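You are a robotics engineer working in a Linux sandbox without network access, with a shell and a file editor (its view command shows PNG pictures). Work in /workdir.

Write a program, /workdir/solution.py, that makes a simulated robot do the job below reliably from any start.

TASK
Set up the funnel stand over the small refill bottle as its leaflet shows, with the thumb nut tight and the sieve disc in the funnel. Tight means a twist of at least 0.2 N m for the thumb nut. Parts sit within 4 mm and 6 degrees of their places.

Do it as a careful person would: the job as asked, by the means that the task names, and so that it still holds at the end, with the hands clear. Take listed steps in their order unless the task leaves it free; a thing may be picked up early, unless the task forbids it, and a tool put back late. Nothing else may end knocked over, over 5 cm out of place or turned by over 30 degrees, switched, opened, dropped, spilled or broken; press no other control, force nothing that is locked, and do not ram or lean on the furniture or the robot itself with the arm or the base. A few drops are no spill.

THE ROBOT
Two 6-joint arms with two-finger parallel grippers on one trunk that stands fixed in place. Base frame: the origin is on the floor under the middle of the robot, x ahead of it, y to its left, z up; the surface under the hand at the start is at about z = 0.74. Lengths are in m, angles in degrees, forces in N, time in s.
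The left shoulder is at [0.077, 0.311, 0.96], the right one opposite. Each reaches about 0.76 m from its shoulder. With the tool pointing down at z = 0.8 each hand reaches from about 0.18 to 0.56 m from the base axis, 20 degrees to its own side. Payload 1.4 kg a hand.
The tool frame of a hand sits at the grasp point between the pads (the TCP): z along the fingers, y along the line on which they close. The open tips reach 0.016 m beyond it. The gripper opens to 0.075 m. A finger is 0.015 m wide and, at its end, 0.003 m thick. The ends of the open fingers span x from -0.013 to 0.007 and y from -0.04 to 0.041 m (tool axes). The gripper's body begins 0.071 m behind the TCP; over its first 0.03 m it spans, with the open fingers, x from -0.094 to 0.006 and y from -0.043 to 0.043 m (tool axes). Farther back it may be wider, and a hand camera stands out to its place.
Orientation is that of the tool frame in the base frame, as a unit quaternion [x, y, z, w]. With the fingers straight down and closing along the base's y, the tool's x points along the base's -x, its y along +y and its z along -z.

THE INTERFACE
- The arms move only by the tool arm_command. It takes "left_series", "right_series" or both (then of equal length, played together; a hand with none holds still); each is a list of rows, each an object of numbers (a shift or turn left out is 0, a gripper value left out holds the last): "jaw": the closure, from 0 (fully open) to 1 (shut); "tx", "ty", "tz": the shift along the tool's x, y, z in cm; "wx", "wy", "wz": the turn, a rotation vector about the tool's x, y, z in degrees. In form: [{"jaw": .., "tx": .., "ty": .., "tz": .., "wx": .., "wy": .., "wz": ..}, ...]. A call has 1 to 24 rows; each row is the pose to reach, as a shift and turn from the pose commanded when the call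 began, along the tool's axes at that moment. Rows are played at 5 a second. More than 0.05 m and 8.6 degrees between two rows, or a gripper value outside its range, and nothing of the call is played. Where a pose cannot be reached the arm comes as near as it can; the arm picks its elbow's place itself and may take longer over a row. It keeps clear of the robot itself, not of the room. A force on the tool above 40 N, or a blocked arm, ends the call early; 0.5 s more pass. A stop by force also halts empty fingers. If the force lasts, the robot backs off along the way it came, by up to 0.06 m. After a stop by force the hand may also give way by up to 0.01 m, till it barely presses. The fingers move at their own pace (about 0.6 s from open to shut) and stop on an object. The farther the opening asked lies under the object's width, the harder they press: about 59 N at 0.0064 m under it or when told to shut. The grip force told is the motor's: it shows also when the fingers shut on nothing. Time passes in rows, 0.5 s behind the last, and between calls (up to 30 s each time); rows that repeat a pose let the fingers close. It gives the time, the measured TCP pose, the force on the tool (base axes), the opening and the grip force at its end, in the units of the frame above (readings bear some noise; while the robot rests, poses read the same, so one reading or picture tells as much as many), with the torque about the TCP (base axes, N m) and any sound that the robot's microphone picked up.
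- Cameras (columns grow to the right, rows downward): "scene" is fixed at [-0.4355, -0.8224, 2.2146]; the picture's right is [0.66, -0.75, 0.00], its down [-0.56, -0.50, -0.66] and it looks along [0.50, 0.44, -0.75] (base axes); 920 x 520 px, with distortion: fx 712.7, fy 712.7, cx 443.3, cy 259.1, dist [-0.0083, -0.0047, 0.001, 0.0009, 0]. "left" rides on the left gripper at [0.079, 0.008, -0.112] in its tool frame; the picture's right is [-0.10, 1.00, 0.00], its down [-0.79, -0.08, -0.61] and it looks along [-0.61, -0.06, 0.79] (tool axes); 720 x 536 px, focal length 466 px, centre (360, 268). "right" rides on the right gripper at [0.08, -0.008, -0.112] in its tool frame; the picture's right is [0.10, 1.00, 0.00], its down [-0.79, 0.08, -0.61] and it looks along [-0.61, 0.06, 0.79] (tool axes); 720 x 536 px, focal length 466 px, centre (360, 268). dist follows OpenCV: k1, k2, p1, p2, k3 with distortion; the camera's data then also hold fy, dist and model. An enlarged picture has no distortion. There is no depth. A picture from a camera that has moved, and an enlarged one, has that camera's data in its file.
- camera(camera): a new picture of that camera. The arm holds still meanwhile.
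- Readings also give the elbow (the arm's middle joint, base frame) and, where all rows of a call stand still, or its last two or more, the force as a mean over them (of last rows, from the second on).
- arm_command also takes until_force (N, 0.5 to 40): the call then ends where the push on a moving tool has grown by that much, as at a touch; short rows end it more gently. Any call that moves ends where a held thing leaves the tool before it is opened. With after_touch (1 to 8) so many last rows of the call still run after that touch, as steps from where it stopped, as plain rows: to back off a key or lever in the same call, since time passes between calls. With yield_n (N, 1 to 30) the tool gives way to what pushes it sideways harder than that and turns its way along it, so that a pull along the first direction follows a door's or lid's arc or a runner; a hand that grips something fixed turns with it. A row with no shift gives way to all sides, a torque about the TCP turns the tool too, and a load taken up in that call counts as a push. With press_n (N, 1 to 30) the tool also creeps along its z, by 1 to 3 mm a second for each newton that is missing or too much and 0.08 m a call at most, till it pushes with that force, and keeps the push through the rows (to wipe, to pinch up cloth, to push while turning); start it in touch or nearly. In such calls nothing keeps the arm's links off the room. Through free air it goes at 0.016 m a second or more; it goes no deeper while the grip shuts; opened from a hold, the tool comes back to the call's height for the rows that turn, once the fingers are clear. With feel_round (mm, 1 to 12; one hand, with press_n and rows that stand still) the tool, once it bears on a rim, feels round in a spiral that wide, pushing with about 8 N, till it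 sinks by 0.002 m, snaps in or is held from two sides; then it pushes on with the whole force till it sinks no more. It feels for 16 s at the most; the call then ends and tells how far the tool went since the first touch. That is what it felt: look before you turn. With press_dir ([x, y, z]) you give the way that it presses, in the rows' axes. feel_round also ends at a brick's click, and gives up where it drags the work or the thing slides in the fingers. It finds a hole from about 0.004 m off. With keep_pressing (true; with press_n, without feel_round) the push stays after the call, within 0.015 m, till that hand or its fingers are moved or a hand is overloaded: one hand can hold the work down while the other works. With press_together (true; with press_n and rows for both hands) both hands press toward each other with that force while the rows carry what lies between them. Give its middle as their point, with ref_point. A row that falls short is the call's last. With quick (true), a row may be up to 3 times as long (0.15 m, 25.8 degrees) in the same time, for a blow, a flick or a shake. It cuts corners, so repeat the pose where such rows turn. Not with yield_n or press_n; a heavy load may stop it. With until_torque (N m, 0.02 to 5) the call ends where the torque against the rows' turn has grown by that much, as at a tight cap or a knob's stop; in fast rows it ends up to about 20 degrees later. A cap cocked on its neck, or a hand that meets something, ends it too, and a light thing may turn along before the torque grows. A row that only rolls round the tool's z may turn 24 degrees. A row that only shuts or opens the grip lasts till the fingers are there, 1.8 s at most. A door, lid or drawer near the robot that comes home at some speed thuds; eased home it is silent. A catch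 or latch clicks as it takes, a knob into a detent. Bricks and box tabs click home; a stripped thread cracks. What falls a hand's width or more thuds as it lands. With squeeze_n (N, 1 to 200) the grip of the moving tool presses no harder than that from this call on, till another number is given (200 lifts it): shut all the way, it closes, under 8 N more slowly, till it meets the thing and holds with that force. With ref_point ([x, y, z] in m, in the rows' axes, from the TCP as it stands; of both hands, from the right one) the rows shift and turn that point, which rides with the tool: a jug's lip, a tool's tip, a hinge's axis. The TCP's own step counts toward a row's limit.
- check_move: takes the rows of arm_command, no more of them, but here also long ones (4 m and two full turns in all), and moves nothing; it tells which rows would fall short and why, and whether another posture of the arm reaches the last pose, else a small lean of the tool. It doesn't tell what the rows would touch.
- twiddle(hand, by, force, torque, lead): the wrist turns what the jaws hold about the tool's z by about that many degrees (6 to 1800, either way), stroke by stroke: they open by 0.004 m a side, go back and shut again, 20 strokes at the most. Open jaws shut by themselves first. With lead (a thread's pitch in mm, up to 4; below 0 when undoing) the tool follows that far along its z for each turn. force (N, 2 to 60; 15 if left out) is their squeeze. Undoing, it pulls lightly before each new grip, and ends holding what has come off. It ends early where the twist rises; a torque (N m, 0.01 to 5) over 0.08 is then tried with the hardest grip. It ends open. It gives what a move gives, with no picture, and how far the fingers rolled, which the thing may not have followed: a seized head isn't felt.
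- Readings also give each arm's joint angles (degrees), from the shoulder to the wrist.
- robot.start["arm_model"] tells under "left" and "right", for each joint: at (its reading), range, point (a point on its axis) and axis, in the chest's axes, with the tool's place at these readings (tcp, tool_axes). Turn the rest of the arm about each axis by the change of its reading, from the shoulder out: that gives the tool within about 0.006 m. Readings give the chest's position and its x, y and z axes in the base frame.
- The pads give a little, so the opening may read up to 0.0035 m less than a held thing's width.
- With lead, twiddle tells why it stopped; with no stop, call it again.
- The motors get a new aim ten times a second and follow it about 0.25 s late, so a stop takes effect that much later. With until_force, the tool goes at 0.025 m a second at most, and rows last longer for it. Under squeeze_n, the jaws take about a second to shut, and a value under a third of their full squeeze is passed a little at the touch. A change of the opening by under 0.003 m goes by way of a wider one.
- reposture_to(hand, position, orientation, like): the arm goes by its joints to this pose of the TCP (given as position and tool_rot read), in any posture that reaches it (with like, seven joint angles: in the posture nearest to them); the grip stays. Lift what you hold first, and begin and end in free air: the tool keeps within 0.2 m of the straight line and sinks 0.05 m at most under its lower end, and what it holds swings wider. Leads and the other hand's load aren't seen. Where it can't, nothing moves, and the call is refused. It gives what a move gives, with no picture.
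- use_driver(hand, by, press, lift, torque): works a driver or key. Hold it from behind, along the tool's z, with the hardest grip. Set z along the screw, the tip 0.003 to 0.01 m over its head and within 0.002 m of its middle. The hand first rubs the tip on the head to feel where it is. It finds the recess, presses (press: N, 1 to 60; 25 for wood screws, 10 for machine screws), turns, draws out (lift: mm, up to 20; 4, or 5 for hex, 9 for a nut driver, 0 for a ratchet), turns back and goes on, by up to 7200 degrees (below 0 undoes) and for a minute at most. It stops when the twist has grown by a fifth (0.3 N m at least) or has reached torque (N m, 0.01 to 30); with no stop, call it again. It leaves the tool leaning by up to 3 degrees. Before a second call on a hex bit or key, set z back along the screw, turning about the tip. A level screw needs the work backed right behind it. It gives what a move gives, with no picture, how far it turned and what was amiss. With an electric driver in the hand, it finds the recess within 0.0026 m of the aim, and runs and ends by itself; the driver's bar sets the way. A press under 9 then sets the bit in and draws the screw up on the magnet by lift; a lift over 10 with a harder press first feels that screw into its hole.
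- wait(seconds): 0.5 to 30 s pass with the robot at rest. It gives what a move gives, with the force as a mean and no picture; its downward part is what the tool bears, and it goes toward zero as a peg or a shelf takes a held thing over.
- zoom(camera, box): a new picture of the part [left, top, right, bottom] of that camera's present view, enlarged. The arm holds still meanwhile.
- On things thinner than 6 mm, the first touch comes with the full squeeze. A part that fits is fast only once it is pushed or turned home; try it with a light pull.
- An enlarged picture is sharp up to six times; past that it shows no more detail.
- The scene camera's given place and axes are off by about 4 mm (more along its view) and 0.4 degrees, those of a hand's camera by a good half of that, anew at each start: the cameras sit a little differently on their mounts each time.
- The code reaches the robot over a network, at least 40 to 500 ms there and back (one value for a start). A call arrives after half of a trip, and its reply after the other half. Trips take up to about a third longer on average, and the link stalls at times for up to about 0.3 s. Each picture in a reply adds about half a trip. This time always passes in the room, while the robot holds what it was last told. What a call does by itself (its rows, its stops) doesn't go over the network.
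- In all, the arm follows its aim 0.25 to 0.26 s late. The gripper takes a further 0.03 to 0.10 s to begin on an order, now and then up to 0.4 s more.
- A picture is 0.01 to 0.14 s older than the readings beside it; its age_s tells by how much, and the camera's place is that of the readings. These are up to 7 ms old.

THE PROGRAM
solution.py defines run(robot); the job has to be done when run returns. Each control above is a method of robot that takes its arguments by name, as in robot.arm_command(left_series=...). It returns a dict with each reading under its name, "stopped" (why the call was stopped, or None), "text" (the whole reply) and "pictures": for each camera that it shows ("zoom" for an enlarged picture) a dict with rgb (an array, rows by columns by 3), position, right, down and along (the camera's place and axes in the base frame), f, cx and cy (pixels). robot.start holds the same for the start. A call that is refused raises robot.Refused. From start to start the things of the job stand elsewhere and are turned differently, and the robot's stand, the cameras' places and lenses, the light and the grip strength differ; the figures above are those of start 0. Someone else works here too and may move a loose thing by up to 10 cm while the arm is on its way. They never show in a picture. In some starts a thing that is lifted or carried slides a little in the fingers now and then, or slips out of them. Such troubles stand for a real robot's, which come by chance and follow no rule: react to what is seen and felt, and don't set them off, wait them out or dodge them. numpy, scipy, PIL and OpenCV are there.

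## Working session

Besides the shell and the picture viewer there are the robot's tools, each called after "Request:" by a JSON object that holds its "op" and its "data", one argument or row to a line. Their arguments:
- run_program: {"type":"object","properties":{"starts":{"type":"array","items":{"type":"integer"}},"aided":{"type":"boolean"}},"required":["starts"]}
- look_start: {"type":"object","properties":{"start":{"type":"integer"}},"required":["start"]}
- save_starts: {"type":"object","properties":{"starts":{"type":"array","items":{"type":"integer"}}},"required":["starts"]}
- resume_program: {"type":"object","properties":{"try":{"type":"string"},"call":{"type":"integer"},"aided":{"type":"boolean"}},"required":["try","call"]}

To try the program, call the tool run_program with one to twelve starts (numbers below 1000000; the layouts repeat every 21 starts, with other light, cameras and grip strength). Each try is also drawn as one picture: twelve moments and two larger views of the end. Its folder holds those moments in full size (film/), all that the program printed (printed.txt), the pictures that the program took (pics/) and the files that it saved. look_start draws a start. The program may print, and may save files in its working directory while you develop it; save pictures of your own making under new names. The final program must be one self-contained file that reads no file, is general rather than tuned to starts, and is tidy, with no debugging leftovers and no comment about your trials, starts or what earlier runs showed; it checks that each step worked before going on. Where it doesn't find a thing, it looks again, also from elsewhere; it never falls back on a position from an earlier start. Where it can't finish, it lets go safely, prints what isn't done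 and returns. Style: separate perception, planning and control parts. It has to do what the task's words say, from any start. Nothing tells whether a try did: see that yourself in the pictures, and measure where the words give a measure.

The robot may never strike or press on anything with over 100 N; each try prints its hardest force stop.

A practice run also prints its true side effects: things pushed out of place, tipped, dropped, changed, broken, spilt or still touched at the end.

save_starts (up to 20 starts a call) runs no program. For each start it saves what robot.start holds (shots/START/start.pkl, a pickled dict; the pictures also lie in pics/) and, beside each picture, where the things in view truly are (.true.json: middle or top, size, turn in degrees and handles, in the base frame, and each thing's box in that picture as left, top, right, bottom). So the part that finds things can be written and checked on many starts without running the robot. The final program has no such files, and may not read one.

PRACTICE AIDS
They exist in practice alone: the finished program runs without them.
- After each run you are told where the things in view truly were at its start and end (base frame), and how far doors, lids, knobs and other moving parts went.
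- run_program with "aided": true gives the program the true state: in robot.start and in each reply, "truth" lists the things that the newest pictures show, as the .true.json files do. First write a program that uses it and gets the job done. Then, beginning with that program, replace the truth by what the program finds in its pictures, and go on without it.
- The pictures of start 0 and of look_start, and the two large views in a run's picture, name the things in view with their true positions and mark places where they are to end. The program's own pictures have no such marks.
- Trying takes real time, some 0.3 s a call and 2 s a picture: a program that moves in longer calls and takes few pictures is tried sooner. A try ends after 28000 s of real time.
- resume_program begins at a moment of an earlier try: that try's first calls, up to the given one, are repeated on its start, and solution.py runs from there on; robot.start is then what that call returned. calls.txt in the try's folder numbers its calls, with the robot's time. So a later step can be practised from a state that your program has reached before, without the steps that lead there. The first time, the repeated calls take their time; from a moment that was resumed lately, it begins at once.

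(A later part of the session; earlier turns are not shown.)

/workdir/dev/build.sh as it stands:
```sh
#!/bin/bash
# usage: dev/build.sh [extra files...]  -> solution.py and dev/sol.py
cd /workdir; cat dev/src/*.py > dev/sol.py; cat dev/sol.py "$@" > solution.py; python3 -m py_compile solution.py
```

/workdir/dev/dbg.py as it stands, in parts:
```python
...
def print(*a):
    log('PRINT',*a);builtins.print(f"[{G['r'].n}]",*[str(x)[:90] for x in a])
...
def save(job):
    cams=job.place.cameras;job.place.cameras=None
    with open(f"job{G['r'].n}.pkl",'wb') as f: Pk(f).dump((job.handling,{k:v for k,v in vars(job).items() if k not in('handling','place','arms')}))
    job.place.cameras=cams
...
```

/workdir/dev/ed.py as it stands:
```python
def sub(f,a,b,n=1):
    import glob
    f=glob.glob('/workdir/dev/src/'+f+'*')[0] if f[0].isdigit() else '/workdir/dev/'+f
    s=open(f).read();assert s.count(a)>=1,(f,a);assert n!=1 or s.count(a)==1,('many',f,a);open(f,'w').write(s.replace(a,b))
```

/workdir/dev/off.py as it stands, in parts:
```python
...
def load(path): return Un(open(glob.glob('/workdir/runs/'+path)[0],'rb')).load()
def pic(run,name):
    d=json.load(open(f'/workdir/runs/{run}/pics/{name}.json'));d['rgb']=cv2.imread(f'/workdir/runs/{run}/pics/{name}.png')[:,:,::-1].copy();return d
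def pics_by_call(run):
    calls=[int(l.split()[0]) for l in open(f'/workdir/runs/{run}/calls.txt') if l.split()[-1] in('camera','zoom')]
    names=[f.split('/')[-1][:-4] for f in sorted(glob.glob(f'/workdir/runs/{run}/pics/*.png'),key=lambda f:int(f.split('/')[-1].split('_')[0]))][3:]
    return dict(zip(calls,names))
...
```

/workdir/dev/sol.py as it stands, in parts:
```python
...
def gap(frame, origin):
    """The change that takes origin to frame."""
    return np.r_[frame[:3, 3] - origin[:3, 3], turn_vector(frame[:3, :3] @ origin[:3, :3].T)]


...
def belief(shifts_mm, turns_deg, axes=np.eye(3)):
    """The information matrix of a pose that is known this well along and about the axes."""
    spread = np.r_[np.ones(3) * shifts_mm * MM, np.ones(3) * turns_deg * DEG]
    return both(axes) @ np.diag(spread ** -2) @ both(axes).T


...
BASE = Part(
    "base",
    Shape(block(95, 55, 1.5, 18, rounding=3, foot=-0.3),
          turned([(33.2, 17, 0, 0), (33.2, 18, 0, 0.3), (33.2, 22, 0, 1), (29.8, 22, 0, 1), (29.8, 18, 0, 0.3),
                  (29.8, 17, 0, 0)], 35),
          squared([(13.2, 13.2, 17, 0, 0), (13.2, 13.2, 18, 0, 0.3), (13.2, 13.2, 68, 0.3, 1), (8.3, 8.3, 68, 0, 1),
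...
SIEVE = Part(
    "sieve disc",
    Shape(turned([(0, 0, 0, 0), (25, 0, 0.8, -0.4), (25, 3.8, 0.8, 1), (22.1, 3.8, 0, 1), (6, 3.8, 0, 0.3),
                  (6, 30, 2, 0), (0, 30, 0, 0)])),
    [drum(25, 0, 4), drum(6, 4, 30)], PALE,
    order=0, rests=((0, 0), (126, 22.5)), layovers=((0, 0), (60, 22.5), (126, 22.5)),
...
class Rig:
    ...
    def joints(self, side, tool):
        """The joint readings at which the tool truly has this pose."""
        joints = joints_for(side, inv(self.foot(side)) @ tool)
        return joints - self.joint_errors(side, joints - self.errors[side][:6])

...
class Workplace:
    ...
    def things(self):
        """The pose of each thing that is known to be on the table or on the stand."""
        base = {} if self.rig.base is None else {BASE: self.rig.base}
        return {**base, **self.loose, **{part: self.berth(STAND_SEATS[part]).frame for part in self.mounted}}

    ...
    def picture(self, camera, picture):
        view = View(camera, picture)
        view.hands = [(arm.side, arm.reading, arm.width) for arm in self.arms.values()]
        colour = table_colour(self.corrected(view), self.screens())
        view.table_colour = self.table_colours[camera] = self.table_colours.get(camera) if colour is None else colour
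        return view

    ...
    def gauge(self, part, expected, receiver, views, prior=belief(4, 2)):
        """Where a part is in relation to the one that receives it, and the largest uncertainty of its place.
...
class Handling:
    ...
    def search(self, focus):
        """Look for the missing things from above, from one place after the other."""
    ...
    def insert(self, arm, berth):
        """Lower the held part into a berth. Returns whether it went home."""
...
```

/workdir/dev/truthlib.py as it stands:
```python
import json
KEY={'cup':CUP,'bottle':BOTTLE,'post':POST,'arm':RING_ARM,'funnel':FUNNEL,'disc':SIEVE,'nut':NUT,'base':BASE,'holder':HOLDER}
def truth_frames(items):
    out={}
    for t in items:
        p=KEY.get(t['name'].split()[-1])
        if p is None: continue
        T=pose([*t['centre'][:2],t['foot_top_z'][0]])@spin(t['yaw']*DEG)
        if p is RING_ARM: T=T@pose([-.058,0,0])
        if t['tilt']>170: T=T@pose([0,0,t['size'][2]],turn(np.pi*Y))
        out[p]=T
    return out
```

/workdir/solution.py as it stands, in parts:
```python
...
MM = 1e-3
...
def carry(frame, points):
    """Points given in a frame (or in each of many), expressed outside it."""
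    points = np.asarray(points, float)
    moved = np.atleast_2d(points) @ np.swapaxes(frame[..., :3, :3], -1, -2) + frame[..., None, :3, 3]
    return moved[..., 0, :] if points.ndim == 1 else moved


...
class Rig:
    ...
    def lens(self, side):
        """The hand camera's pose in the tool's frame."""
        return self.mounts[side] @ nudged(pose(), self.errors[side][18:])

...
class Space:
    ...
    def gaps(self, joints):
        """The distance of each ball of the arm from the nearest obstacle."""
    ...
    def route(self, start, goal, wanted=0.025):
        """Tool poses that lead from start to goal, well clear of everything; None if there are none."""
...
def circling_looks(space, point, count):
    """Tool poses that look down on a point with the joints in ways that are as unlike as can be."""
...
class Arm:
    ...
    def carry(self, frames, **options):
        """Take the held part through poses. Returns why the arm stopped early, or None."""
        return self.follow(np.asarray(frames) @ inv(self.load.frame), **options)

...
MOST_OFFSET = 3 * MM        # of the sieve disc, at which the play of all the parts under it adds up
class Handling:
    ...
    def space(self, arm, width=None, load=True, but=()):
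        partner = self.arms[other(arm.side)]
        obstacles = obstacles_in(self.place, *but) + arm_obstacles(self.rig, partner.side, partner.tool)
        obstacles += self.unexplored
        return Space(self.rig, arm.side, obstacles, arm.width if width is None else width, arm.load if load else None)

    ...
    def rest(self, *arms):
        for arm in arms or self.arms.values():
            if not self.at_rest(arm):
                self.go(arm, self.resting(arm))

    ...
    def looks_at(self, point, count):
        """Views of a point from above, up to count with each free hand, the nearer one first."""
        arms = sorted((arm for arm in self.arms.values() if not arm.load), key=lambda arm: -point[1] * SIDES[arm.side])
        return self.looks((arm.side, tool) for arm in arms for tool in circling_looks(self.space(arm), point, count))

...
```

```bash
cd /workdir; cat > tmp/g3.py <<'E'
import sys;sys.path.insert(0,'/workdir/dev')
from off import *
import re,os
out=[]
PRI=[belief(4,2),belief([4,4,1],2),belief([4,4,.5],1)]
for pat in sys.argv[2:]:
  for d in sorted(glob.glob('/workdir/runs/'+pat)):
    run=d.split('/')[-1];st=int(run.split('start')[1])
    if not os.path.exists(d+'/joints.pkl'): continue
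    L=open(d+'/log.txt').read().split('\n');J={j[0]:j for j in pickle.load(open(d+'/joints.pkl','rb'))};m=pics_by_call(run)
    ns=sorted(int(f.split('job')[-1][:-4]) for f in glob.glob(d+'/job*.pkl'))
    for n in ns[-3:]:
        h,j=load(f'{run}/job{n}.pkl');w=h.place
        if len(w.mounted)<7: continue
        over=[l for l in L if ' OVER ' in l and int(l[1:].split()[0])>n]
        sv=over[0] if over else [l for l in L if 'gauge sieve' in l][-1]
        t=np.array(eval(re.search(r'T(?:\(old\))?:\[([^\]]*)\]',sv).group(1)))
        nom=np.array([.4843,-.1807]) if st%21 in(4,13) else np.array([round((t[0]-.02)/.05)*.05+.02,round((t[1]+.035)/.05)*.05-.035])
        true=(t[:2]-nom)*1e3;views=[]
        for c in m:
            if c<=n: continue
            if 'scene' in m[c]: break
            for s,a in h.arms.items():
                k=max(k for k in J if k<c and J[k][1]==s);a.reading=J[k][5]
            side=m[c].split('_')[1];h.arms[side].width=0.;views.append(w.picture(side,pic(run,m[c])))
        home=w.things[SIEVE];res=[]
        for p in PRI:
            f,sd=w.gauge(SIEVE,home,BASE,views,p);res.append(np.r_[gap(f,home)[:3]*1e3,sd*1e3])
        print(run,n,len(views),'true',true,'meas',*res,flush=True);out.append(np.r_[true,np.concatenate(res)])
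np.save(sys.argv[1],out)
E
(timeout 500 python3 tmp/g3.py tmp/ga.npy '050_*' > tmp/ga.txt 2>&1 &) ; timeout 500 python3 tmp/g3.py tmp/gb.npy '04[567]_*' > tmp/gb.txt 2>&1; sleep 5; cat tmp/ga.txt tmp/gb.txt
python3 - <<'E'
import numpy as np
a=np.r_[np.load('/workdir/tmp/ga.npy'),np.load('/workdir/tmp/gb.npy')]
for i in range(3):
    m=a[:,2+4*i:6+4*i];ok=m[:,3]<3;e=m[ok,:2]-a[ok,:2]
    print(i,ok.sum(),len(a),'bias',e.mean(0).round(2),'sd',e.std(0).round(2),'max',np.linalg.norm(e,axis=1).max().round(2),'z',m[ok,2].mean().round(2),'slope',np.polyfit(a[ok,0],m[ok,0],1).round(2))
E
```

```text
050_start333 556 2 true [-1.  0.] meas [-2.  -1.5  1.4  1.5] [-1.7 -1.7  0.5  1.2] [-1.6 -1.7  0.2  1.1]
050_start333 585 2 true [1. 0.] meas [ 0.1 -1.5  1.7  1.5] [ 0.3 -1.6  0.5  1.2] [ 0.5 -1.6  0.2  1.2]
050_start333 606 2 true [1. 0.] meas [ 0.3 -2.2  1.9  1.5] [ 0.8 -2.2  0.5  1.2] [ 0.9 -2.3  0.2  1.2]
050_start334 543 2 true [-1.  1.] meas [-0.8 -1.3  2.2  1.5] [-0.4 -1.5  0.7  1.2] [-0.3 -1.6  0.2  1.2]
050_start334 565 2 true [-0.  1.] meas [-1.  -1.2  2.2  1.5] [-0.5 -1.4  0.7  1.2] [-0.4 -1.5  0.2  1.2]
050_start334 591 2 true [-0.  1.] meas [-0.8 -1.4  2.6  1.5] [-0.3 -1.5  0.8  1.2] [-0.1 -1.7  0.3  1.2]
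050_start335 491 2 true [-2.  0.] meas [-1.8 -1.6  2.2  1.4] [-1.4 -1.8  0.9  1.2] [-1.3 -1.8  0.3  1.1]
050_start335 514 2 true [-1.  1.] meas [-1.4 -1.   2.2  1.4] [-1.1 -1.2  0.8  1.2] [-0.9 -1.4  0.3  1.1]
050_start335 538 2 true [-0.  1.] meas [-0.7 -1.2  2.6  1.4] [-0.2 -1.3  0.8  1.2] [-0.2 -1.4  0.3  1.2]
050_start336 542 2 true [-1. -1.] meas [-1.8 -2.2  2.3  1.7] [-1.  -2.3  0.9  1.4] [-0.9 -2.4  0.3  1.2]
050_start336 572 2 true [0. 1.] meas [-0.8 -0.6  2.5  1.6] [ 0.1 -0.7  0.8  1.3] [ 0.3 -0.8  0.3  1.2]
050_start336 599 2 true [-1.  1.] meas [-2.  -0.6  2.4  1.7] [-1.1 -0.9  0.8  1.4] [-1.  -1.   0.3  1.3]
050_start337 536 2 true [-0. -2.] meas [-0.6 -4.3  1.3  2. ] [-0.2 -4.3  0.3  1.2] [-0.2 -4.3  0.1  1.1]
050_start337 561 2 true [1. 0.] meas [-0.2 -2.2  1.5  2. ] [ 0.3 -2.3  0.4  1.2] [ 0.4 -2.2  0.1  1.1]
050_start337 586 2 true [-1.  0.] meas [-1.6 -2.2  1.3  2. ] [-1.3 -2.2  0.3  1.2] [-1.2 -2.3  0.1  1.1]
050_start339 522 1 true [1. 0.] meas [ 1.  -0.9  1.5  3.9] [ 2.  -0.7  0.2  2.5] [ 2.1 -0.7  0.1  2.3]
050_start340 530 2 true [-1.3  1.7] meas [-2.1 -0.3  1.6  1.5] [-1.7 -0.3  0.6  1.2] [-1.8 -0.5  0.1  1.2]
050_start340 556 2 true [-1.3  1.7] meas [-2.  -0.2  1.7  1.5] [-1.7 -0.4  0.6  1.2] [-1.6 -0.4  0.2  1.2]
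050_start340 580 2 true [0.7 1.7] meas [-0.9 -0.5  1.7  1.5] [-0.6 -0.6  0.6  1.2] [-0.5 -0.7  0.2  1.1]
050_start342 644 2 true [-3. -1.] meas [-2.7 -2.7  2.3  1.7] [-1.8 -2.7  0.9  1.4] [-1.5 -2.8  0.3  1.2]
050_start342 670 2 true [1. 1.] meas [ 0.4 -1.   2.7  1.6] [ 0.8 -0.9  0.8  1.4] [ 1.  -1.   0.3  1.4]
050_start342 693 2 true [1. 0.] meas [ 0.9 -2.1  2.5  1.6] [ 1.5 -2.2  0.8  1.4] [ 1.8 -2.2  0.3  1.3]
050_start343 576 2 true [-1. -1.] meas [-0.8 -3.1  1.3  1.5] [-0.5 -3.2  0.4  1.2] [-0.5 -3.3  0.1  1.2]
050_start343 601 2 true [-0. -1.] meas [ 0.1 -3.1  1.5  1.5] [ 0.3 -3.2  0.4  1.2] [ 0.5 -3.2  0.1  1.2]
050_start343 624 2 true [-0.  0.] meas [-0.3 -2.   1.6  1.5] [ 0.  -2.1  0.5  1.2] [ 0.2 -2.1  0.2  1.2]
050_start346 546 2 true [-1. -1.] meas [-1.4 -2.7  2.3  1.5] [-0.8 -2.5  0.8  1.2] [-0.7 -2.5  0.3  1.2]
050_start346 569 2 true [ 1. -1.] meas [ 0.3 -2.7  2.2  1.5] [ 0.8 -2.6  0.8  1.2] [ 0.9 -2.6  0.3  1.2]
050_start346 593 2 true [1. 0.] meas [ 0.6 -1.7  2.1  1.5] [ 1.  -1.6  0.7  1.2] [ 1.1 -1.5  0.2  1.2]
050_start349 504 2 true [-1.3  2.7] meas [-2.3  1.3  1.4  1.5] [-2.   1.2  0.5  1.1] [-2.   1.2  0.2  1.1]
050_start349 528 2 true [-1.3  2.7] meas [-1.8  1.1  1.3  1.5] [-1.5  1.   0.5  1.2] [-1.5  1.   0.1  1.1]
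050_start349 551 2 true [-0.3  2.7] meas [-1.3  0.8  1.2  1.5] [-1.1  0.8  0.4  1.2] [-1.1  0.8  0.1  1.2]
050_start352 604 2 true [ 4. -1.] meas [ 2.6 -2.7  2.4  1.6] [ 2.8 -2.5  0.7  1.4] [ 2.8 -2.5  0.2  1.4]
050_start352 632 2 true [2. 1.] meas [ 1.2 -1.5  2.5  1.6] [ 1.8 -1.4  0.7  1.4] [ 1.8 -1.4  0.2  1.3]
050_start352 656 2 true [1. 1.] meas [ 0.6 -1.5  2.   1.7] [ 0.9 -1.3  0.6  1.4] [ 1.  -1.3  0.2  1.4]
045_start212 521 2 true [1. 1.] meas [ 0.5 -1.2  2.2  1.6] [ 1.1 -1.2  0.7  1.3] [ 1.4 -1.3  0.3  1.2]
045_start213 591 1 true [-1.  1.] meas [ 0.5 -0.3  0.8  3.9] [ 1.2 -0.1  0.1  2.6] [ 1.4 -0.1  0.   2.4]
045_start214 483 2 true [-2.3  0.7] meas [-3.  -0.6  1.1  1.5] [-2.8 -0.5  0.5  1.2] [-2.9 -0.7  0.1  1.2]
045_start215 504 2 true [1. 1.] meas [ 0.1 -1.1  2.3  1.6] [ 0.7 -1.2  0.7  1.3] [ 1.  -1.2  0.2  1.2]
045_start216 542 2 true [-0.  1.] meas [-0.6 -1.2  2.6  1.6] [ 0.3 -1.2  0.9  1.3] [ 0.6 -1.2  0.3  1.2]
045_start217 553 2 true [-2.  0.] meas [-2.6 -1.5  1.9  1.5] [-2.2 -1.7  0.7  1.2] [-2.3 -1.9  0.2  1.2]
045_start218 536 2 true [-1. -1.] meas [-1.1 -2.4  1.7  1.5] [-0.7 -2.5  0.6  1.2] [-0.6 -2.7  0.2  1.2]
045_start219 492 2 true [1. 1.] meas [ 0.  -0.7  2.5  1.5] [ 0.5 -0.7  0.8  1.3] [ 0.6 -0.7  0.2  1.2]
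045_start220 644 2 true [ 2. -1.] meas [ 2.1 -2.4  2.2  1.5] [ 2.3 -2.4  0.6  1.2] [ 2.4 -2.4  0.2  1.2]
045_start222 583 2 true [1. 0.] meas [ 0.4 -1.7  2.3  1.6] [ 1.  -1.7  0.7  1.4] [ 1.3 -1.8  0.3  1.3]
045_start229 535 2 true [3. 0.] meas [ 2.3 -2.7  1.8  1.5] [ 2.7 -2.8  0.5  1.2] [ 2.8 -2.8  0.1  1.2]
045_start231 544 2 true [0. 0.] meas [-0.2 -1.9  2.4  1.6] [ 0.6 -2.   0.9  1.3] [ 0.9 -2.1  0.3  1.2]
046_start221 464 2 true [-0. -1.] meas [-0.9 -1.7  2.1  1.6] [-0.4 -1.7  0.7  1.2] [-0.2 -1.7  0.2  1.2]
046_start223 472 2 true [-1.3  2.7] meas [-2.5  0.9  1.4  1.5] [-2.2  0.8  0.5  1.2] [-2.1  0.9  0.2  1.1]
046_start225 613 2 true [-3.  0.] meas [-2.7 -1.6  1.8  1.7] [-2.  -1.7  0.7  1.3] [-1.7 -1.8  0.3  1.2]
046_start226 618 2 true [ 0. -1.] meas [-0.6 -3.2  1.8  1.7] [ 0.  -3.3  0.7  1.3] [ 0.3 -3.3  0.2  1.2]
046_start227 523 2 true [-0. -1.] meas [ 0.  -2.8  1.7  1.5] [ 0.4 -2.8  0.4  1.2] [ 0.5 -2.9  0.2  1.2]
046_start228 528 2 true [1. 0.] meas [ 0.2 -2.   2.   1.5] [ 0.6 -2.1  0.6  1.2] [ 0.7 -2.2  0.2  1.2]
046_start230 502 2 true [-0.  0.] meas [-0.  -2.3  2.2  1.5] [ 0.4 -2.5  0.7  1.2] [ 0.6 -2.6  0.2  1.2]
046_start232 519 2 true [ 2. -1.] meas [ 1.4 -3.2  1.3  2. ] [ 1.8 -3.3  0.3  1.2] [ 1.8 -3.3  0.1  1.1]
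046_start236 479 2 true [0. 2.] meas [0.5 0.2 2.4 1.6] [ 1.3 -0.   0.8  1.3] [ 1.6 -0.1  0.3  1.2]
046_start241 504 2 true [ 1. -2.] meas [ 0.9 -3.2  1.4  1.5] [ 1.1 -3.1  0.5  1.2] [ 1.2 -3.3  0.1  1.2]
046_start250 556 2 true [2. 1.] meas [ 1.9 -1.   2.   1.5] [ 2.2 -1.2  0.6  1.2] [ 2.4 -1.3  0.2  1.2]
047_start320 554 2 true [-1.  0.] meas [-1.  -1.2  2.7  1.7] [-0.3 -1.4  1.   1.4] [ 0.  -1.4  0.3  1.3]
047_start321 624 2 true [1. 1.] meas [-0.2 -0.7  2.6  1.6] [ 0.2 -0.6  0.7  1.5] [ 0.6 -0.8  0.2  1.3]
047_start322 591 2 true [-3.  2.] meas [-2.6 -0.1  2.2  1.4] [-2.1 -0.4  0.9  1.2] [-1.9 -0.5  0.3  1.1]
047_start323 546 2 true [-0. -1.] meas [ 0.3 -2.8  2.   1.5] [ 0.7 -2.9  0.5  1.2] [ 0.8 -3.   0.2  1.2]
047_start324 523 2 true [1. 1.] meas [ 0.3 -0.6  2.7  1.5] [ 0.8 -0.7  0.9  1.2] [ 0.9 -0.8  0.3  1.2]
047_start325 521 2 true [ 2. -2.] meas [ 2.2 -3.7  2.4  1.5] [ 2.5 -3.5  0.7  1.2] [ 2.6 -3.5  0.2  1.2]
047_start326 557 2 true [-1. -1.] meas [-1.9 -2.1  1.5  1.6] [-1.5 -2.2  0.5  1.2] [-1.3 -2.2  0.2  1.2]
047_start327 637 2 true [-2.  0.] meas [-2.7 -1.7  2.2  1.7] [-1.7 -2.   0.8  1.4] [-1.3 -2.1  0.3  1.2]
047_start329 522 2 true [-0.  1.] meas [-0.4 -1.2  1.   2. ] [-0.1 -1.3  0.2  1.2] [ 0.  -1.3  0.1  1.1]
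047_start330 654 2 true [-1.  1.] meas [-0.7 -1.4  1.9  1.7] [-0.  -1.5  0.6  1.3] [ 0.  -1.7  0.2  1.2]
047_start331 627 2 true [ 1. -1.] meas [ 0.3 -2.1  1.9  1.7] [ 0.9 -2.2  0.7  1.4] [ 1.2 -2.2  0.2  1.3]
047_start332 603 2 true [-3.  0.] meas [-2.5 -2.4  1.5  1.5] [-2.1 -2.6  0.6  1.2] [-2.  -2.7  0.2  1.2]
0 67 69 bias [-0.48 -1.86] sd [0.49 0.4 ] max 2.75 z 1.97 slope [ 0.89 -0.49]
1 69 69 bias [ 0.03 -1.9 ] sd [0.62 0.45] max 2.78 z 0.63 slope [0.85 0.02]
2 69 69 bias [ 0.17 -1.96] sd [0.66 0.45] max 2.84 z 0.21 slope [0.85 0.16]
```

```bash
cd /workdir; python3 - <<'E'
import sys;sys.path.insert(0,'dev')
from ed import sub
sub('70','MOST_OFFSET = 3 * MM ','MOST_OFFSET = 2 * MM ')
sub('70','''"""Views of the stand from above, one with each hand. The hands end at rest."""
        views = list(self.looks_at(carry(self.rig.base, [0, 0, 0.12]), 1))''','''"""Views of the stand from above, two with each hand. The hands end at rest."""
        views = list(self.looks_at(carry(self.rig.base, [0, 0, 0.12]), 2))''')
sub('70','place.gauge(SIEVE, place.things[SIEVE], BASE, views)','place.gauge(SIEVE, place.things[SIEVE], BASE, views, belief([4, 4, 1], 2))')
E
dev/build.sh; diff tmp/solution_051.py solution.py; awk 'length>120' solution.py; grep -n "def audit" -A30 solution.py
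cat > tmp/g4.py <<'E'
import sys;sys.path.insert(0,'/workdir/dev')
from off import *
for d in sorted(glob.glob('/workdir/runs/04[567]_*'))[::2]:
    run=d.split('/')[-1];n=max(int(f.split('job')[-1][:-4]) for f in glob.glob(d+'/job*.pkl'))
    h,j=load(f'{run}/job{n}.pkl');w=h.place
    if len(w.mounted)<7: continue
    p=carry(w.rig.base,[0,0,.12]);s=''
    for a in h.arms.values():
        sp=h.space(a);T=circling_looks(sp,p,2);cur=a.tool
        for t in T:
            c=(t@w.rig.lens(a.side))[:3,3]-w.things[SIEVE][:3,3];r=sp.route(cur,t,.015);cur=t
            s+=f' {a.side[0]} {(c*100).round()} {"ok" if r is not None else "NO"}'
    print(run,s,flush=True)
E
timeout 400 python3 tmp/g4.py
```

```text
1989c1989
< MOST_OFFSET = 3 * MM        # of the sieve disc, at which the play of all the parts under it adds up
---
> MOST_OFFSET = 2 * MM        # of the sieve disc, at which the play of all the parts under it adds up
2321,2322c2321,2322
<         """Views of the stand from above, one with each hand. The hands end at rest."""
<         views = list(self.looks_at(carry(self.rig.base, [0, 0, 0.12]), 1))
---
>         """Views of the stand from above, two with each hand. The hands end at rest."""
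>         views = list(self.looks_at(carry(self.rig.base, [0, 0, 0.12]), 2))
2329c2329
<         frame, doubt = place.gauge(SIEVE, place.things[SIEVE], BASE, views)
---
>         frame, doubt = place.gauge(SIEVE, place.things[SIEVE], BASE, views, belief([4, 4, 1], 2))
1183:    def audit(self, views):
1184-        """Unmount the parts that the views show to be out of their places. Returns those that they show nowhere."""
1185-        unseen = []
1186-        for part in list(self.mounted):
1187-            home, screens = self.things[part], self.screens(part)
1188-            fits = {view: fit(part.shape, home, view, belief(3, 2), screens, 0.008) for view in views}
1189-            showing = [view for view in views if fits[view].share > 0.3]
1190-            if showing and all(fits[view].score < 0.48 for view in showing):
1191-                frame = locate(part, views, self.others(part), [home], fallen=True)
1192-                doubt = 12 if any(view.camera in SIDES for view in showing) else 30
1193-                if frame is None:
1194-                    unseen.append(part)
1195-                elif not part.near(frame, home, doubt, doubt):
1196-                    self.unmount(part, frame)
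1197-        return unseen
1198-
1199-    def review(self, view, point, but):
1200-        """Bring up to date what lies around a point, since anything may have been moved."""
1201-        for part, frame in list(self.loose.items()):
1202-            if part not in (LEAFLET, but) and norm(frame[:2, 3] - point[:2]) < 0.25:
1203-                screens = self.screens(part)
1204-                found = fit(part.shape, frame, view, ON_TABLE, screens, 0.012)
1205-                if found.score > 0.6 and found.share > 0.25 and has_colour(part, found.frame, view, screens):
1206-                    continue
1207-                if not self.find(part, [view]) and found.share > 0.7 and found.score < 0.4:
1208-                    del self.loose[part]
1209-
1210-    def measure(self, part, view):
1211-        """Improve a loose part's pose by a close view. Returns whether the view shows it about there."""
1212-        screens = self.screens(part)
1213-        fits = [fit(part.shape, self.loose[part], view, prior, screens, 0.01) for prior in (ON_TABLE, ANYHOW)]
045_start212  l [-28.  22.  21.] ok l [ 0. 30. 17.] ok r [-28. -16.  21.] ok r [-12.   1.  18.] ok
045_start214  l [-8. 21. 31.] ok l [-14.  13.  32.] ok r [-25. -16.  21.] ok r [-17.  -2.  32.] ok
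045_start216  l [-28.  22.  21.] ok l [ 0. 30. 17.] ok r [-28. -15.  21.] ok r [-12.   1.  18.] ok
045_start218  l [-19.  30.  21.] ok l [-17.  14.  32.] ok r [-16. -11.  31.] ok r [-19.  -1.  32.] ok
045_start220  l [-16.  18.  31.] ok l [-20.   8.  32.] ok r [-19. -24.  21.] ok r [-12.   1.  18.] ok
045_start229  l [-19.  30.  21.] ok l [-33.  -0.  21.] ok r [-17. -11.  31.] ok r [-19.  -1.  32.] ok
046_start221  l [-11.  22.  31.] ok l [-17.  14.  32.] ok r [-28. -15.  21.] ok r [-19.  -1.  32.] ok
046_start226  l [-28.  22.  21.] ok l [-19.   8.  32.] ok r [-28. -15.  21.] ok r [-11. -15.  31.] ok
046_start228  l [-20.  30.  21.] ok l [-33.  -0.  21.] ok r [-17. -11.  31.] ok r [-19.  -1.  32.] ok
046_start232  l [-16.  18.  31.] ok l [-9. 17. 34.] ok r [-16. -11.  31.] ok r [-20.  -1.  32.] ok
046_start241  l [-16.  18.  31.] ok l [-20.   8.  32.] ok r [-19. -24.  21.] ok r [-12.   1.  18.] ok
047_start320  l [-28.  22.  21.] ok l [ 0. 30. 17.] ok r [-27. -16.  21.] ok r [-19.  -1.  32.] ok
047_start322  l [-19.  30.  21.] ok l [-17.  14.  32.] ok r [-27. -15.  21.] ok r [-19.  -1.  32.] ok
047_start324  l [-11.  23.  31.] ok l [-17.  14.  32.] ok r [-23. -12.  16.] ok r [-19.  -1.  32.] ok
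047_start326  l [-10.  22.  31.] ok l [-17.  15.  32.] ok r [-28. -15.  21.] ok r [-19.  -1.  32.] ok
047_start329  l [-17.  18.  31.] ok l [-28.  20.  23.] ok r [-16. -11.  31.] ok r [-19.  -1.  32.] ok
047_start331  l [-27.  22.  21.] ok l [-20.   8.  32.] ok r [-28. -15.  21.] ok r [-11. -16.  31.] ok
```

```bash
cd /workdir; grep -n "^def vantages" -A24 solution.py; grep -n "    def go(" -A22 solution.py; grep -n "    def route(" -A30 solution.py
```

```text
1449:def vantages(space, targets, distances):
1450-    """Reachable tool poses that have one of the targets in the clear part of the picture, and their strain."""
1451-    lens = space.rig.lens(space.side)
1452-    offsets = lens[:3, 3] + np.multiply.outer(distances, lens[:3, :3] @ unit(Z - 0.29 * Y))
1453-    places = np.reshape(targets, (-1, 1, 1, 3)) - np.einsum("rij,dj->dri", LOOKING_TURNS, offsets)
1454-    tools = pose(places, LOOKING_TURNS).reshape(-1, 4, 4)
1455-    tools = tools[tools[:, 0, 3] > 0.16]
1456-    strain = space.strain(tools)
1457-    return tools[strain < 2], strain[strain < 2]
1458-
1459-
1460-def coverage(lenses, points):
1461-    """How well each of many hand cameras would show each point: 0 to 1."""
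1462-    x, y, z = np.moveaxis(carry(inv(lenses), points), -1, 0)
1463-    sight = lenses[:, None, :3, 3] - points
1464-    distance = norm(sight, axis=-1)
1465-    inside = (abs(x) < 0.68 * z) & (y > -0.5 * z) & (y < -0.06 * z)
1466-    inside &= points[:, 2] + sight[..., 2] * (points[:, 0] - 0.21) / np.maximum(-sight[..., 0], 1e-3) > PLATFORM[3] * MM
1467-    return inside * np.minimum(1, sight[..., 2] / distance / 0.7) * np.minimum(1, 0.5 / distance)
1468-
1469-
1470-def in_sight(eyes, targets, obstacles, spare=0.05):
1471-    """Whether the lines from the eyes to the targets are free, but for the last stretch."""
1472-    points = np.linspace(targets + spare * unit(eyes - targets), eyes, 24)
1473-    return np.min([obstacle.distance(points) for obstacle in obstacles], (0, 1)) > 0.008
2013:    def go(self, arm, tool, width=None):
2014-        """Take an arm through free air; the partner makes room if need be."""
2015-        partner = self.arms[other(arm.side)]
2016-        try:
2017-            self.take_route(arm, tool, width)
2018-        except Blocked:
2019-            if partner.load or self.at_rest(partner):
2020-                raise
2021-            self.take_route(partner, self.resting(partner))
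2022-            self.take_route(arm, tool, width)
2023-
2024-    def resting(self, arm):
2025-        return self.rig.links(arm.side, RESTING_JOINTS[arm.side])[2]
2026-
2027-    def at_rest(self, arm):
2028-        return norm(gap(self.resting(arm), arm.tool)[:3]) < 0.03
2029-
2030-    def rest(self, *arms):
2031-        for arm in arms or self.arms.values():
2032-            if not self.at_rest(arm):
2033-                self.go(arm, self.resting(arm))
2034-
2035-    def looks(self, plan):
1401:    def route(self, start, goal, wanted=0.025):
1402-        """Tool poses that lead from start to goal, well clear of everything; None if there are none."""
1403-        joints, tolls = self.stops(start, goal)
1404-        if joint_margin(joints[1]) < 0:
1405-            return None
1406-        ends, near_ends = np.array([start, goal])[:, :3, 3], self.gaps(joints[:2]).min(-1) - 0.002
1407-
1408-        def clear(postures):
1409-            travel = norm(self.rig.links(self.side, postures)[2][:, None, :3, 3] - ends, axis=-1)
1410-            return self.gaps(postures).min(-1) > np.minimum(wanted, (near_ends + 0.25 * travel).min(-1))
1411-
1412-        usable = np.r_[True, True, clear(joints[2:]) & (joint_margin(joints[2:]) > 3 * DEG)]
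1413-        lengths, legs = effort(joints[:, None], joints), {}
1414-        costs = np.where(usable[:, None] & usable, lengths + tolls, np.inf)
1415-        while len(legs) < 600 and (way := cheapest_way(costs)):
1416-            for a, b in way:
1417-                if (a, b) not in legs:
1418-                    legs[a, b] = np.linspace(joints[a], joints[b], 2 + int(lengths[a, b] / 0.02))[1:]
1419-                    if not clear(legs[a, b]).all():
1420-                        costs[a, b] = np.inf
1421-                        break
1422-            else:
1423-                return self.rig.links(self.side, np.vstack([np.vstack([legs[leg], legs[leg][-1]]) for leg in way]))[2]
1424-        return None
1425-
1426-
1427-HAND_BULK = [brick(10, 42, -15, 16, -3), brick(30, 55, -45, -15, -22), brick(52, 70, -90, -45, -44),
1428-             drum(34, -205, -90, -44), brick(60, 20, -142, -108, 42)]
1429-
1430-
1431-def arm_obstacles(rig, side, tool):
```

```bash
cd /workdir; grep -n "    def strain(" -A12 solution.py; cat > tmp/g5.py <<'E'
import sys;sys.path.insert(0,'/workdir/dev')
from off import *
for d in sorted(glob.glob('/workdir/runs/04[567]_*')):
    run=d.split('/')[-1];n=max(int(f.split('job')[-1][:-4]) for f in glob.glob(d+'/job*.pkl'))
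    h,j=load(f'{run}/job{n}.pkl');w=h.place
    if len(w.mounted)<7: continue
    p=carry(w.rig.base,[0,0,.12]);s=''
    for a in h.arms.values():
        sp=h.space(a);T=np.array(circling_looks(sp,p,2))
        if len(T): s+=f' {a.side[0]} {(sp.gaps(w.rig.joints(a.side,T)).min(-1)*1e3).round()} tcp-sieve {(norm(T[:,:3,3]-w.things[SIEVE][:3,3],axis=1)*1e3).round()}'
    print(run,s,flush=True)
E
timeout 400 python3 tmp/g5.py
```

```text
1377:    def strain(self, tools):
1378-        """How tight each pose is for joints and room: 0 is easy, infinite is not possible."""
1379-        joints = self.rig.joints(self.side, tools).reshape(-1, 6)
1380-        margin, strain = joint_margin(joints), np.full(len(joints), np.inf)
1381-        able = margin > 1.5 * DEG
1382-        if able.any():
1383-            room = (self.gaps(joints[able]) / self.comfort).min(-1)
1384-            strain[able] = np.where(room > 0, 3 * np.maximum(1 - room, 0) ** 2, np.inf)
1385-            strain[able] += 2 * np.maximum(1 - margin[able] / (18 * DEG), 0) ** 2
1386-            strain[able] += np.clip((STEADY_ELBOW - joints[able, 2]) / (10 * DEG), 0, 1.4) ** 2
1387-        return strain.reshape(tools.shape[:-2])
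1388-
1389-    def stops(self, start, goal):
045_start212  l [79. 33.] tcp-sieve [279. 208.] r [92. 29.] tcp-sieve [246. 108.]
045_start213  r [92. 87.] tcp-sieve [256. 258.]
045_start214  l [65. 26.] tcp-sieve [263. 246.] r [88. 44.] tcp-sieve [235. 234.]
045_start215  l [90. 37.] tcp-sieve [276. 206.] r [93. 91.] tcp-sieve [242. 245.]
045_start216  l [59. 30.] tcp-sieve [275. 205.] r [89. 52.] tcp-sieve [246. 108.]
045_start217  l [88. 44.] tcp-sieve [278. 256.] r [87. 51.] tcp-sieve [229. 243.]
045_start218  l [92. 51.] tcp-sieve [286. 262.] r [87. 89.] tcp-sieve [237. 250.]
045_start219  l [82. 34.] tcp-sieve [272. 259.] r [93. 78.] tcp-sieve [165. 248.]
045_start220  l [92. 35.] tcp-sieve [268. 252.] r [61. 19.] tcp-sieve [240. 107.]
045_start222  l [88. 30.] tcp-sieve [276. 206.] r [92. 90.] tcp-sieve [245. 248.]
045_start229  l [90. 29.] tcp-sieve [284. 260.] r [88. 75.] tcp-sieve [232. 246.]
045_start231  l [90. 32.] tcp-sieve [279. 208.] r [92. 52.] tcp-sieve [240. 245.]
046_start221  l [84. 41.] tcp-sieve [270. 257.] r [92. 88.] tcp-sieve [240. 245.]
046_start223  l [70. 38.] tcp-sieve [261. 259.] r [90. 18.] tcp-sieve [228. 246.]
046_start225  l [85. 11.] tcp-sieve [280. 110.] r [88. 34.] tcp-sieve [244. 108.]
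046_start226  l [91. 88.] tcp-sieve [275. 250.] r [56. 25.] tcp-sieve [246. 231.]
046_start227  l [94. 42.] tcp-sieve [284. 259.] r [87. 90.] tcp-sieve [232. 246.]
046_start228  l [91. 28.] tcp-sieve [284. 260.] r [88. 78.] tcp-sieve [231. 246.]
046_start230  l [90. 48.] tcp-sieve [283. 260.] r [88. 41.] tcp-sieve [237. 251.]
046_start232  l [92. 18.] tcp-sieve [263. 249.] r [93. 84.] tcp-sieve [235. 250.]
046_start236  l [89. 36.] tcp-sieve [281. 210.] r [92. 89.] tcp-sieve [239. 244.]
046_start241  l [91. 91.] tcp-sieve [269. 254.] r [62. 17.] tcp-sieve [234. 108.]
046_start250  l [89. 29.] tcp-sieve [281. 258.] r [90. 56.] tcp-sieve [233. 247.]
047_start320  l [91. 33.] tcp-sieve [278. 207.] r [93. 90.] tcp-sieve [241. 245.]
047_start321  l [63. 28.] tcp-sieve [274. 203.] r [87. 25.] tcp-sieve [242. 104.]
047_start322  l [86. 40.] tcp-sieve [281. 257.] r [87. 51.] tcp-sieve [244. 248.]
047_start323  l [90. 53.] tcp-sieve [288. 265.] r [84. 87.] tcp-sieve [234. 248.]
047_start324  l [84. 32.] tcp-sieve [270. 257.] r [94. 79.] tcp-sieve [167. 251.]
047_start325  l [91. 94.] tcp-sieve [268. 254.] r [ 5. 14.] tcp-sieve [235. 227.]
047_start326  l [84. 44.] tcp-sieve [275. 263.] r [91. 88.] tcp-sieve [241. 246.]
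047_start327  l [88. 23.] tcp-sieve [276. 205.] r [91. 34.] tcp-sieve [243. 179.]
047_start329  l [74. 16.] tcp-sieve [270. 272.] r [92. 86.] tcp-sieve [232. 246.]
047_start330  l [93.  4.] tcp-sieve [281. 106.] r [91. 38.] tcp-sieve [242. 106.]
047_start331  l [93. 90.] tcp-sieve [279. 254.] r [56. 20.] tcp-sieve [244. 229.]
047_start332  l [90. 21.] tcp-sieve [285. 185.] r [86. 89.] tcp-sieve [235. 249.]
```

```bash
cd /workdir; python3 - <<'E'
import sys;sys.path.insert(0,'dev')
from ed import sub
sub('70','''"""Views of the stand from above, two with each hand. The hands end at rest."""
        views = list(self.looks_at(carry(self.rig.base, [0, 0, 0.12]), 2))
''','''"""Views of the stand from above: one with each hand, or two with the only one that can. They end at rest."""
        middle = carry(self.rig.base, [0, 0, 0.12])
        views = list(self.looks_at(middle, 1))
        if len(views) < 2:
            views = list(self.looks_at(middle, 2))
''')
sub('70','if doubt > MOST_OFFSET or norm(offset) < MOST_OFFSET:','if np.isinf(doubt) or norm(offset) < MOST_OFFSET:')
E
dev/build.sh; diff tmp/solution_051.py solution.py; awk 'length>120' solution.py; grep -c "development only" solution.py; cp -r dev/src tmp/src_052; cp solution.py tmp/solution_052.py; python3 -c "
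used=set(list(range(0,21))+[25]+list(range(42,54))+[55,58,59]+list(range(100,122))+list(range(123,135))+list(range(141,152))+[153,154]+list(range(200,272))+list(range(300,353)))
print([(s,s%21) for s in range(272,300)])"
```

```text
1989c1989
< MOST_OFFSET = 3 * MM        # of the sieve disc, at which the play of all the parts under it adds up
---
> MOST_OFFSET = 2 * MM        # of the sieve disc, at which the play of all the parts under it adds up
2321,2322c2321,2325
<         """Views of the stand from above, one with each hand. The hands end at rest."""
<         views = list(self.looks_at(carry(self.rig.base, [0, 0, 0.12]), 1))
---
>         """Views of the stand from above: one with each hand, or two with the only one that can. They end at rest."""
>         middle = carry(self.rig.base, [0, 0, 0.12])
>         views = list(self.looks_at(middle, 1))
>         if len(views) < 2:
>             views = list(self.looks_at(middle, 2))
2329c2332
<         frame, doubt = place.gauge(SIEVE, place.things[SIEVE], BASE, views)
---
>         frame, doubt = place.gauge(SIEVE, place.things[SIEVE], BASE, views, belief([4, 4, 1], 2))
2331c2334
<         if doubt > MOST_OFFSET or norm(offset) < MOST_OFFSET:
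---
>         if np.isinf(doubt) or norm(offset) < MOST_OFFSET:
0
[(272, 20), (273, 0), (274, 1), (275, 2), (276, 3), (277, 4), (278, 5), (279, 6), (280, 7), (281, 8), (282, 9), (283, 10), (284, 11), (285, 12), (286, 13), (287, 14), (288, 15), (289, 16), (290, 17), (291, 18), (292, 19), (293, 20), (294, 0), (295, 1), (296, 2), (297, 3), (298, 4), (299, 5)]
```

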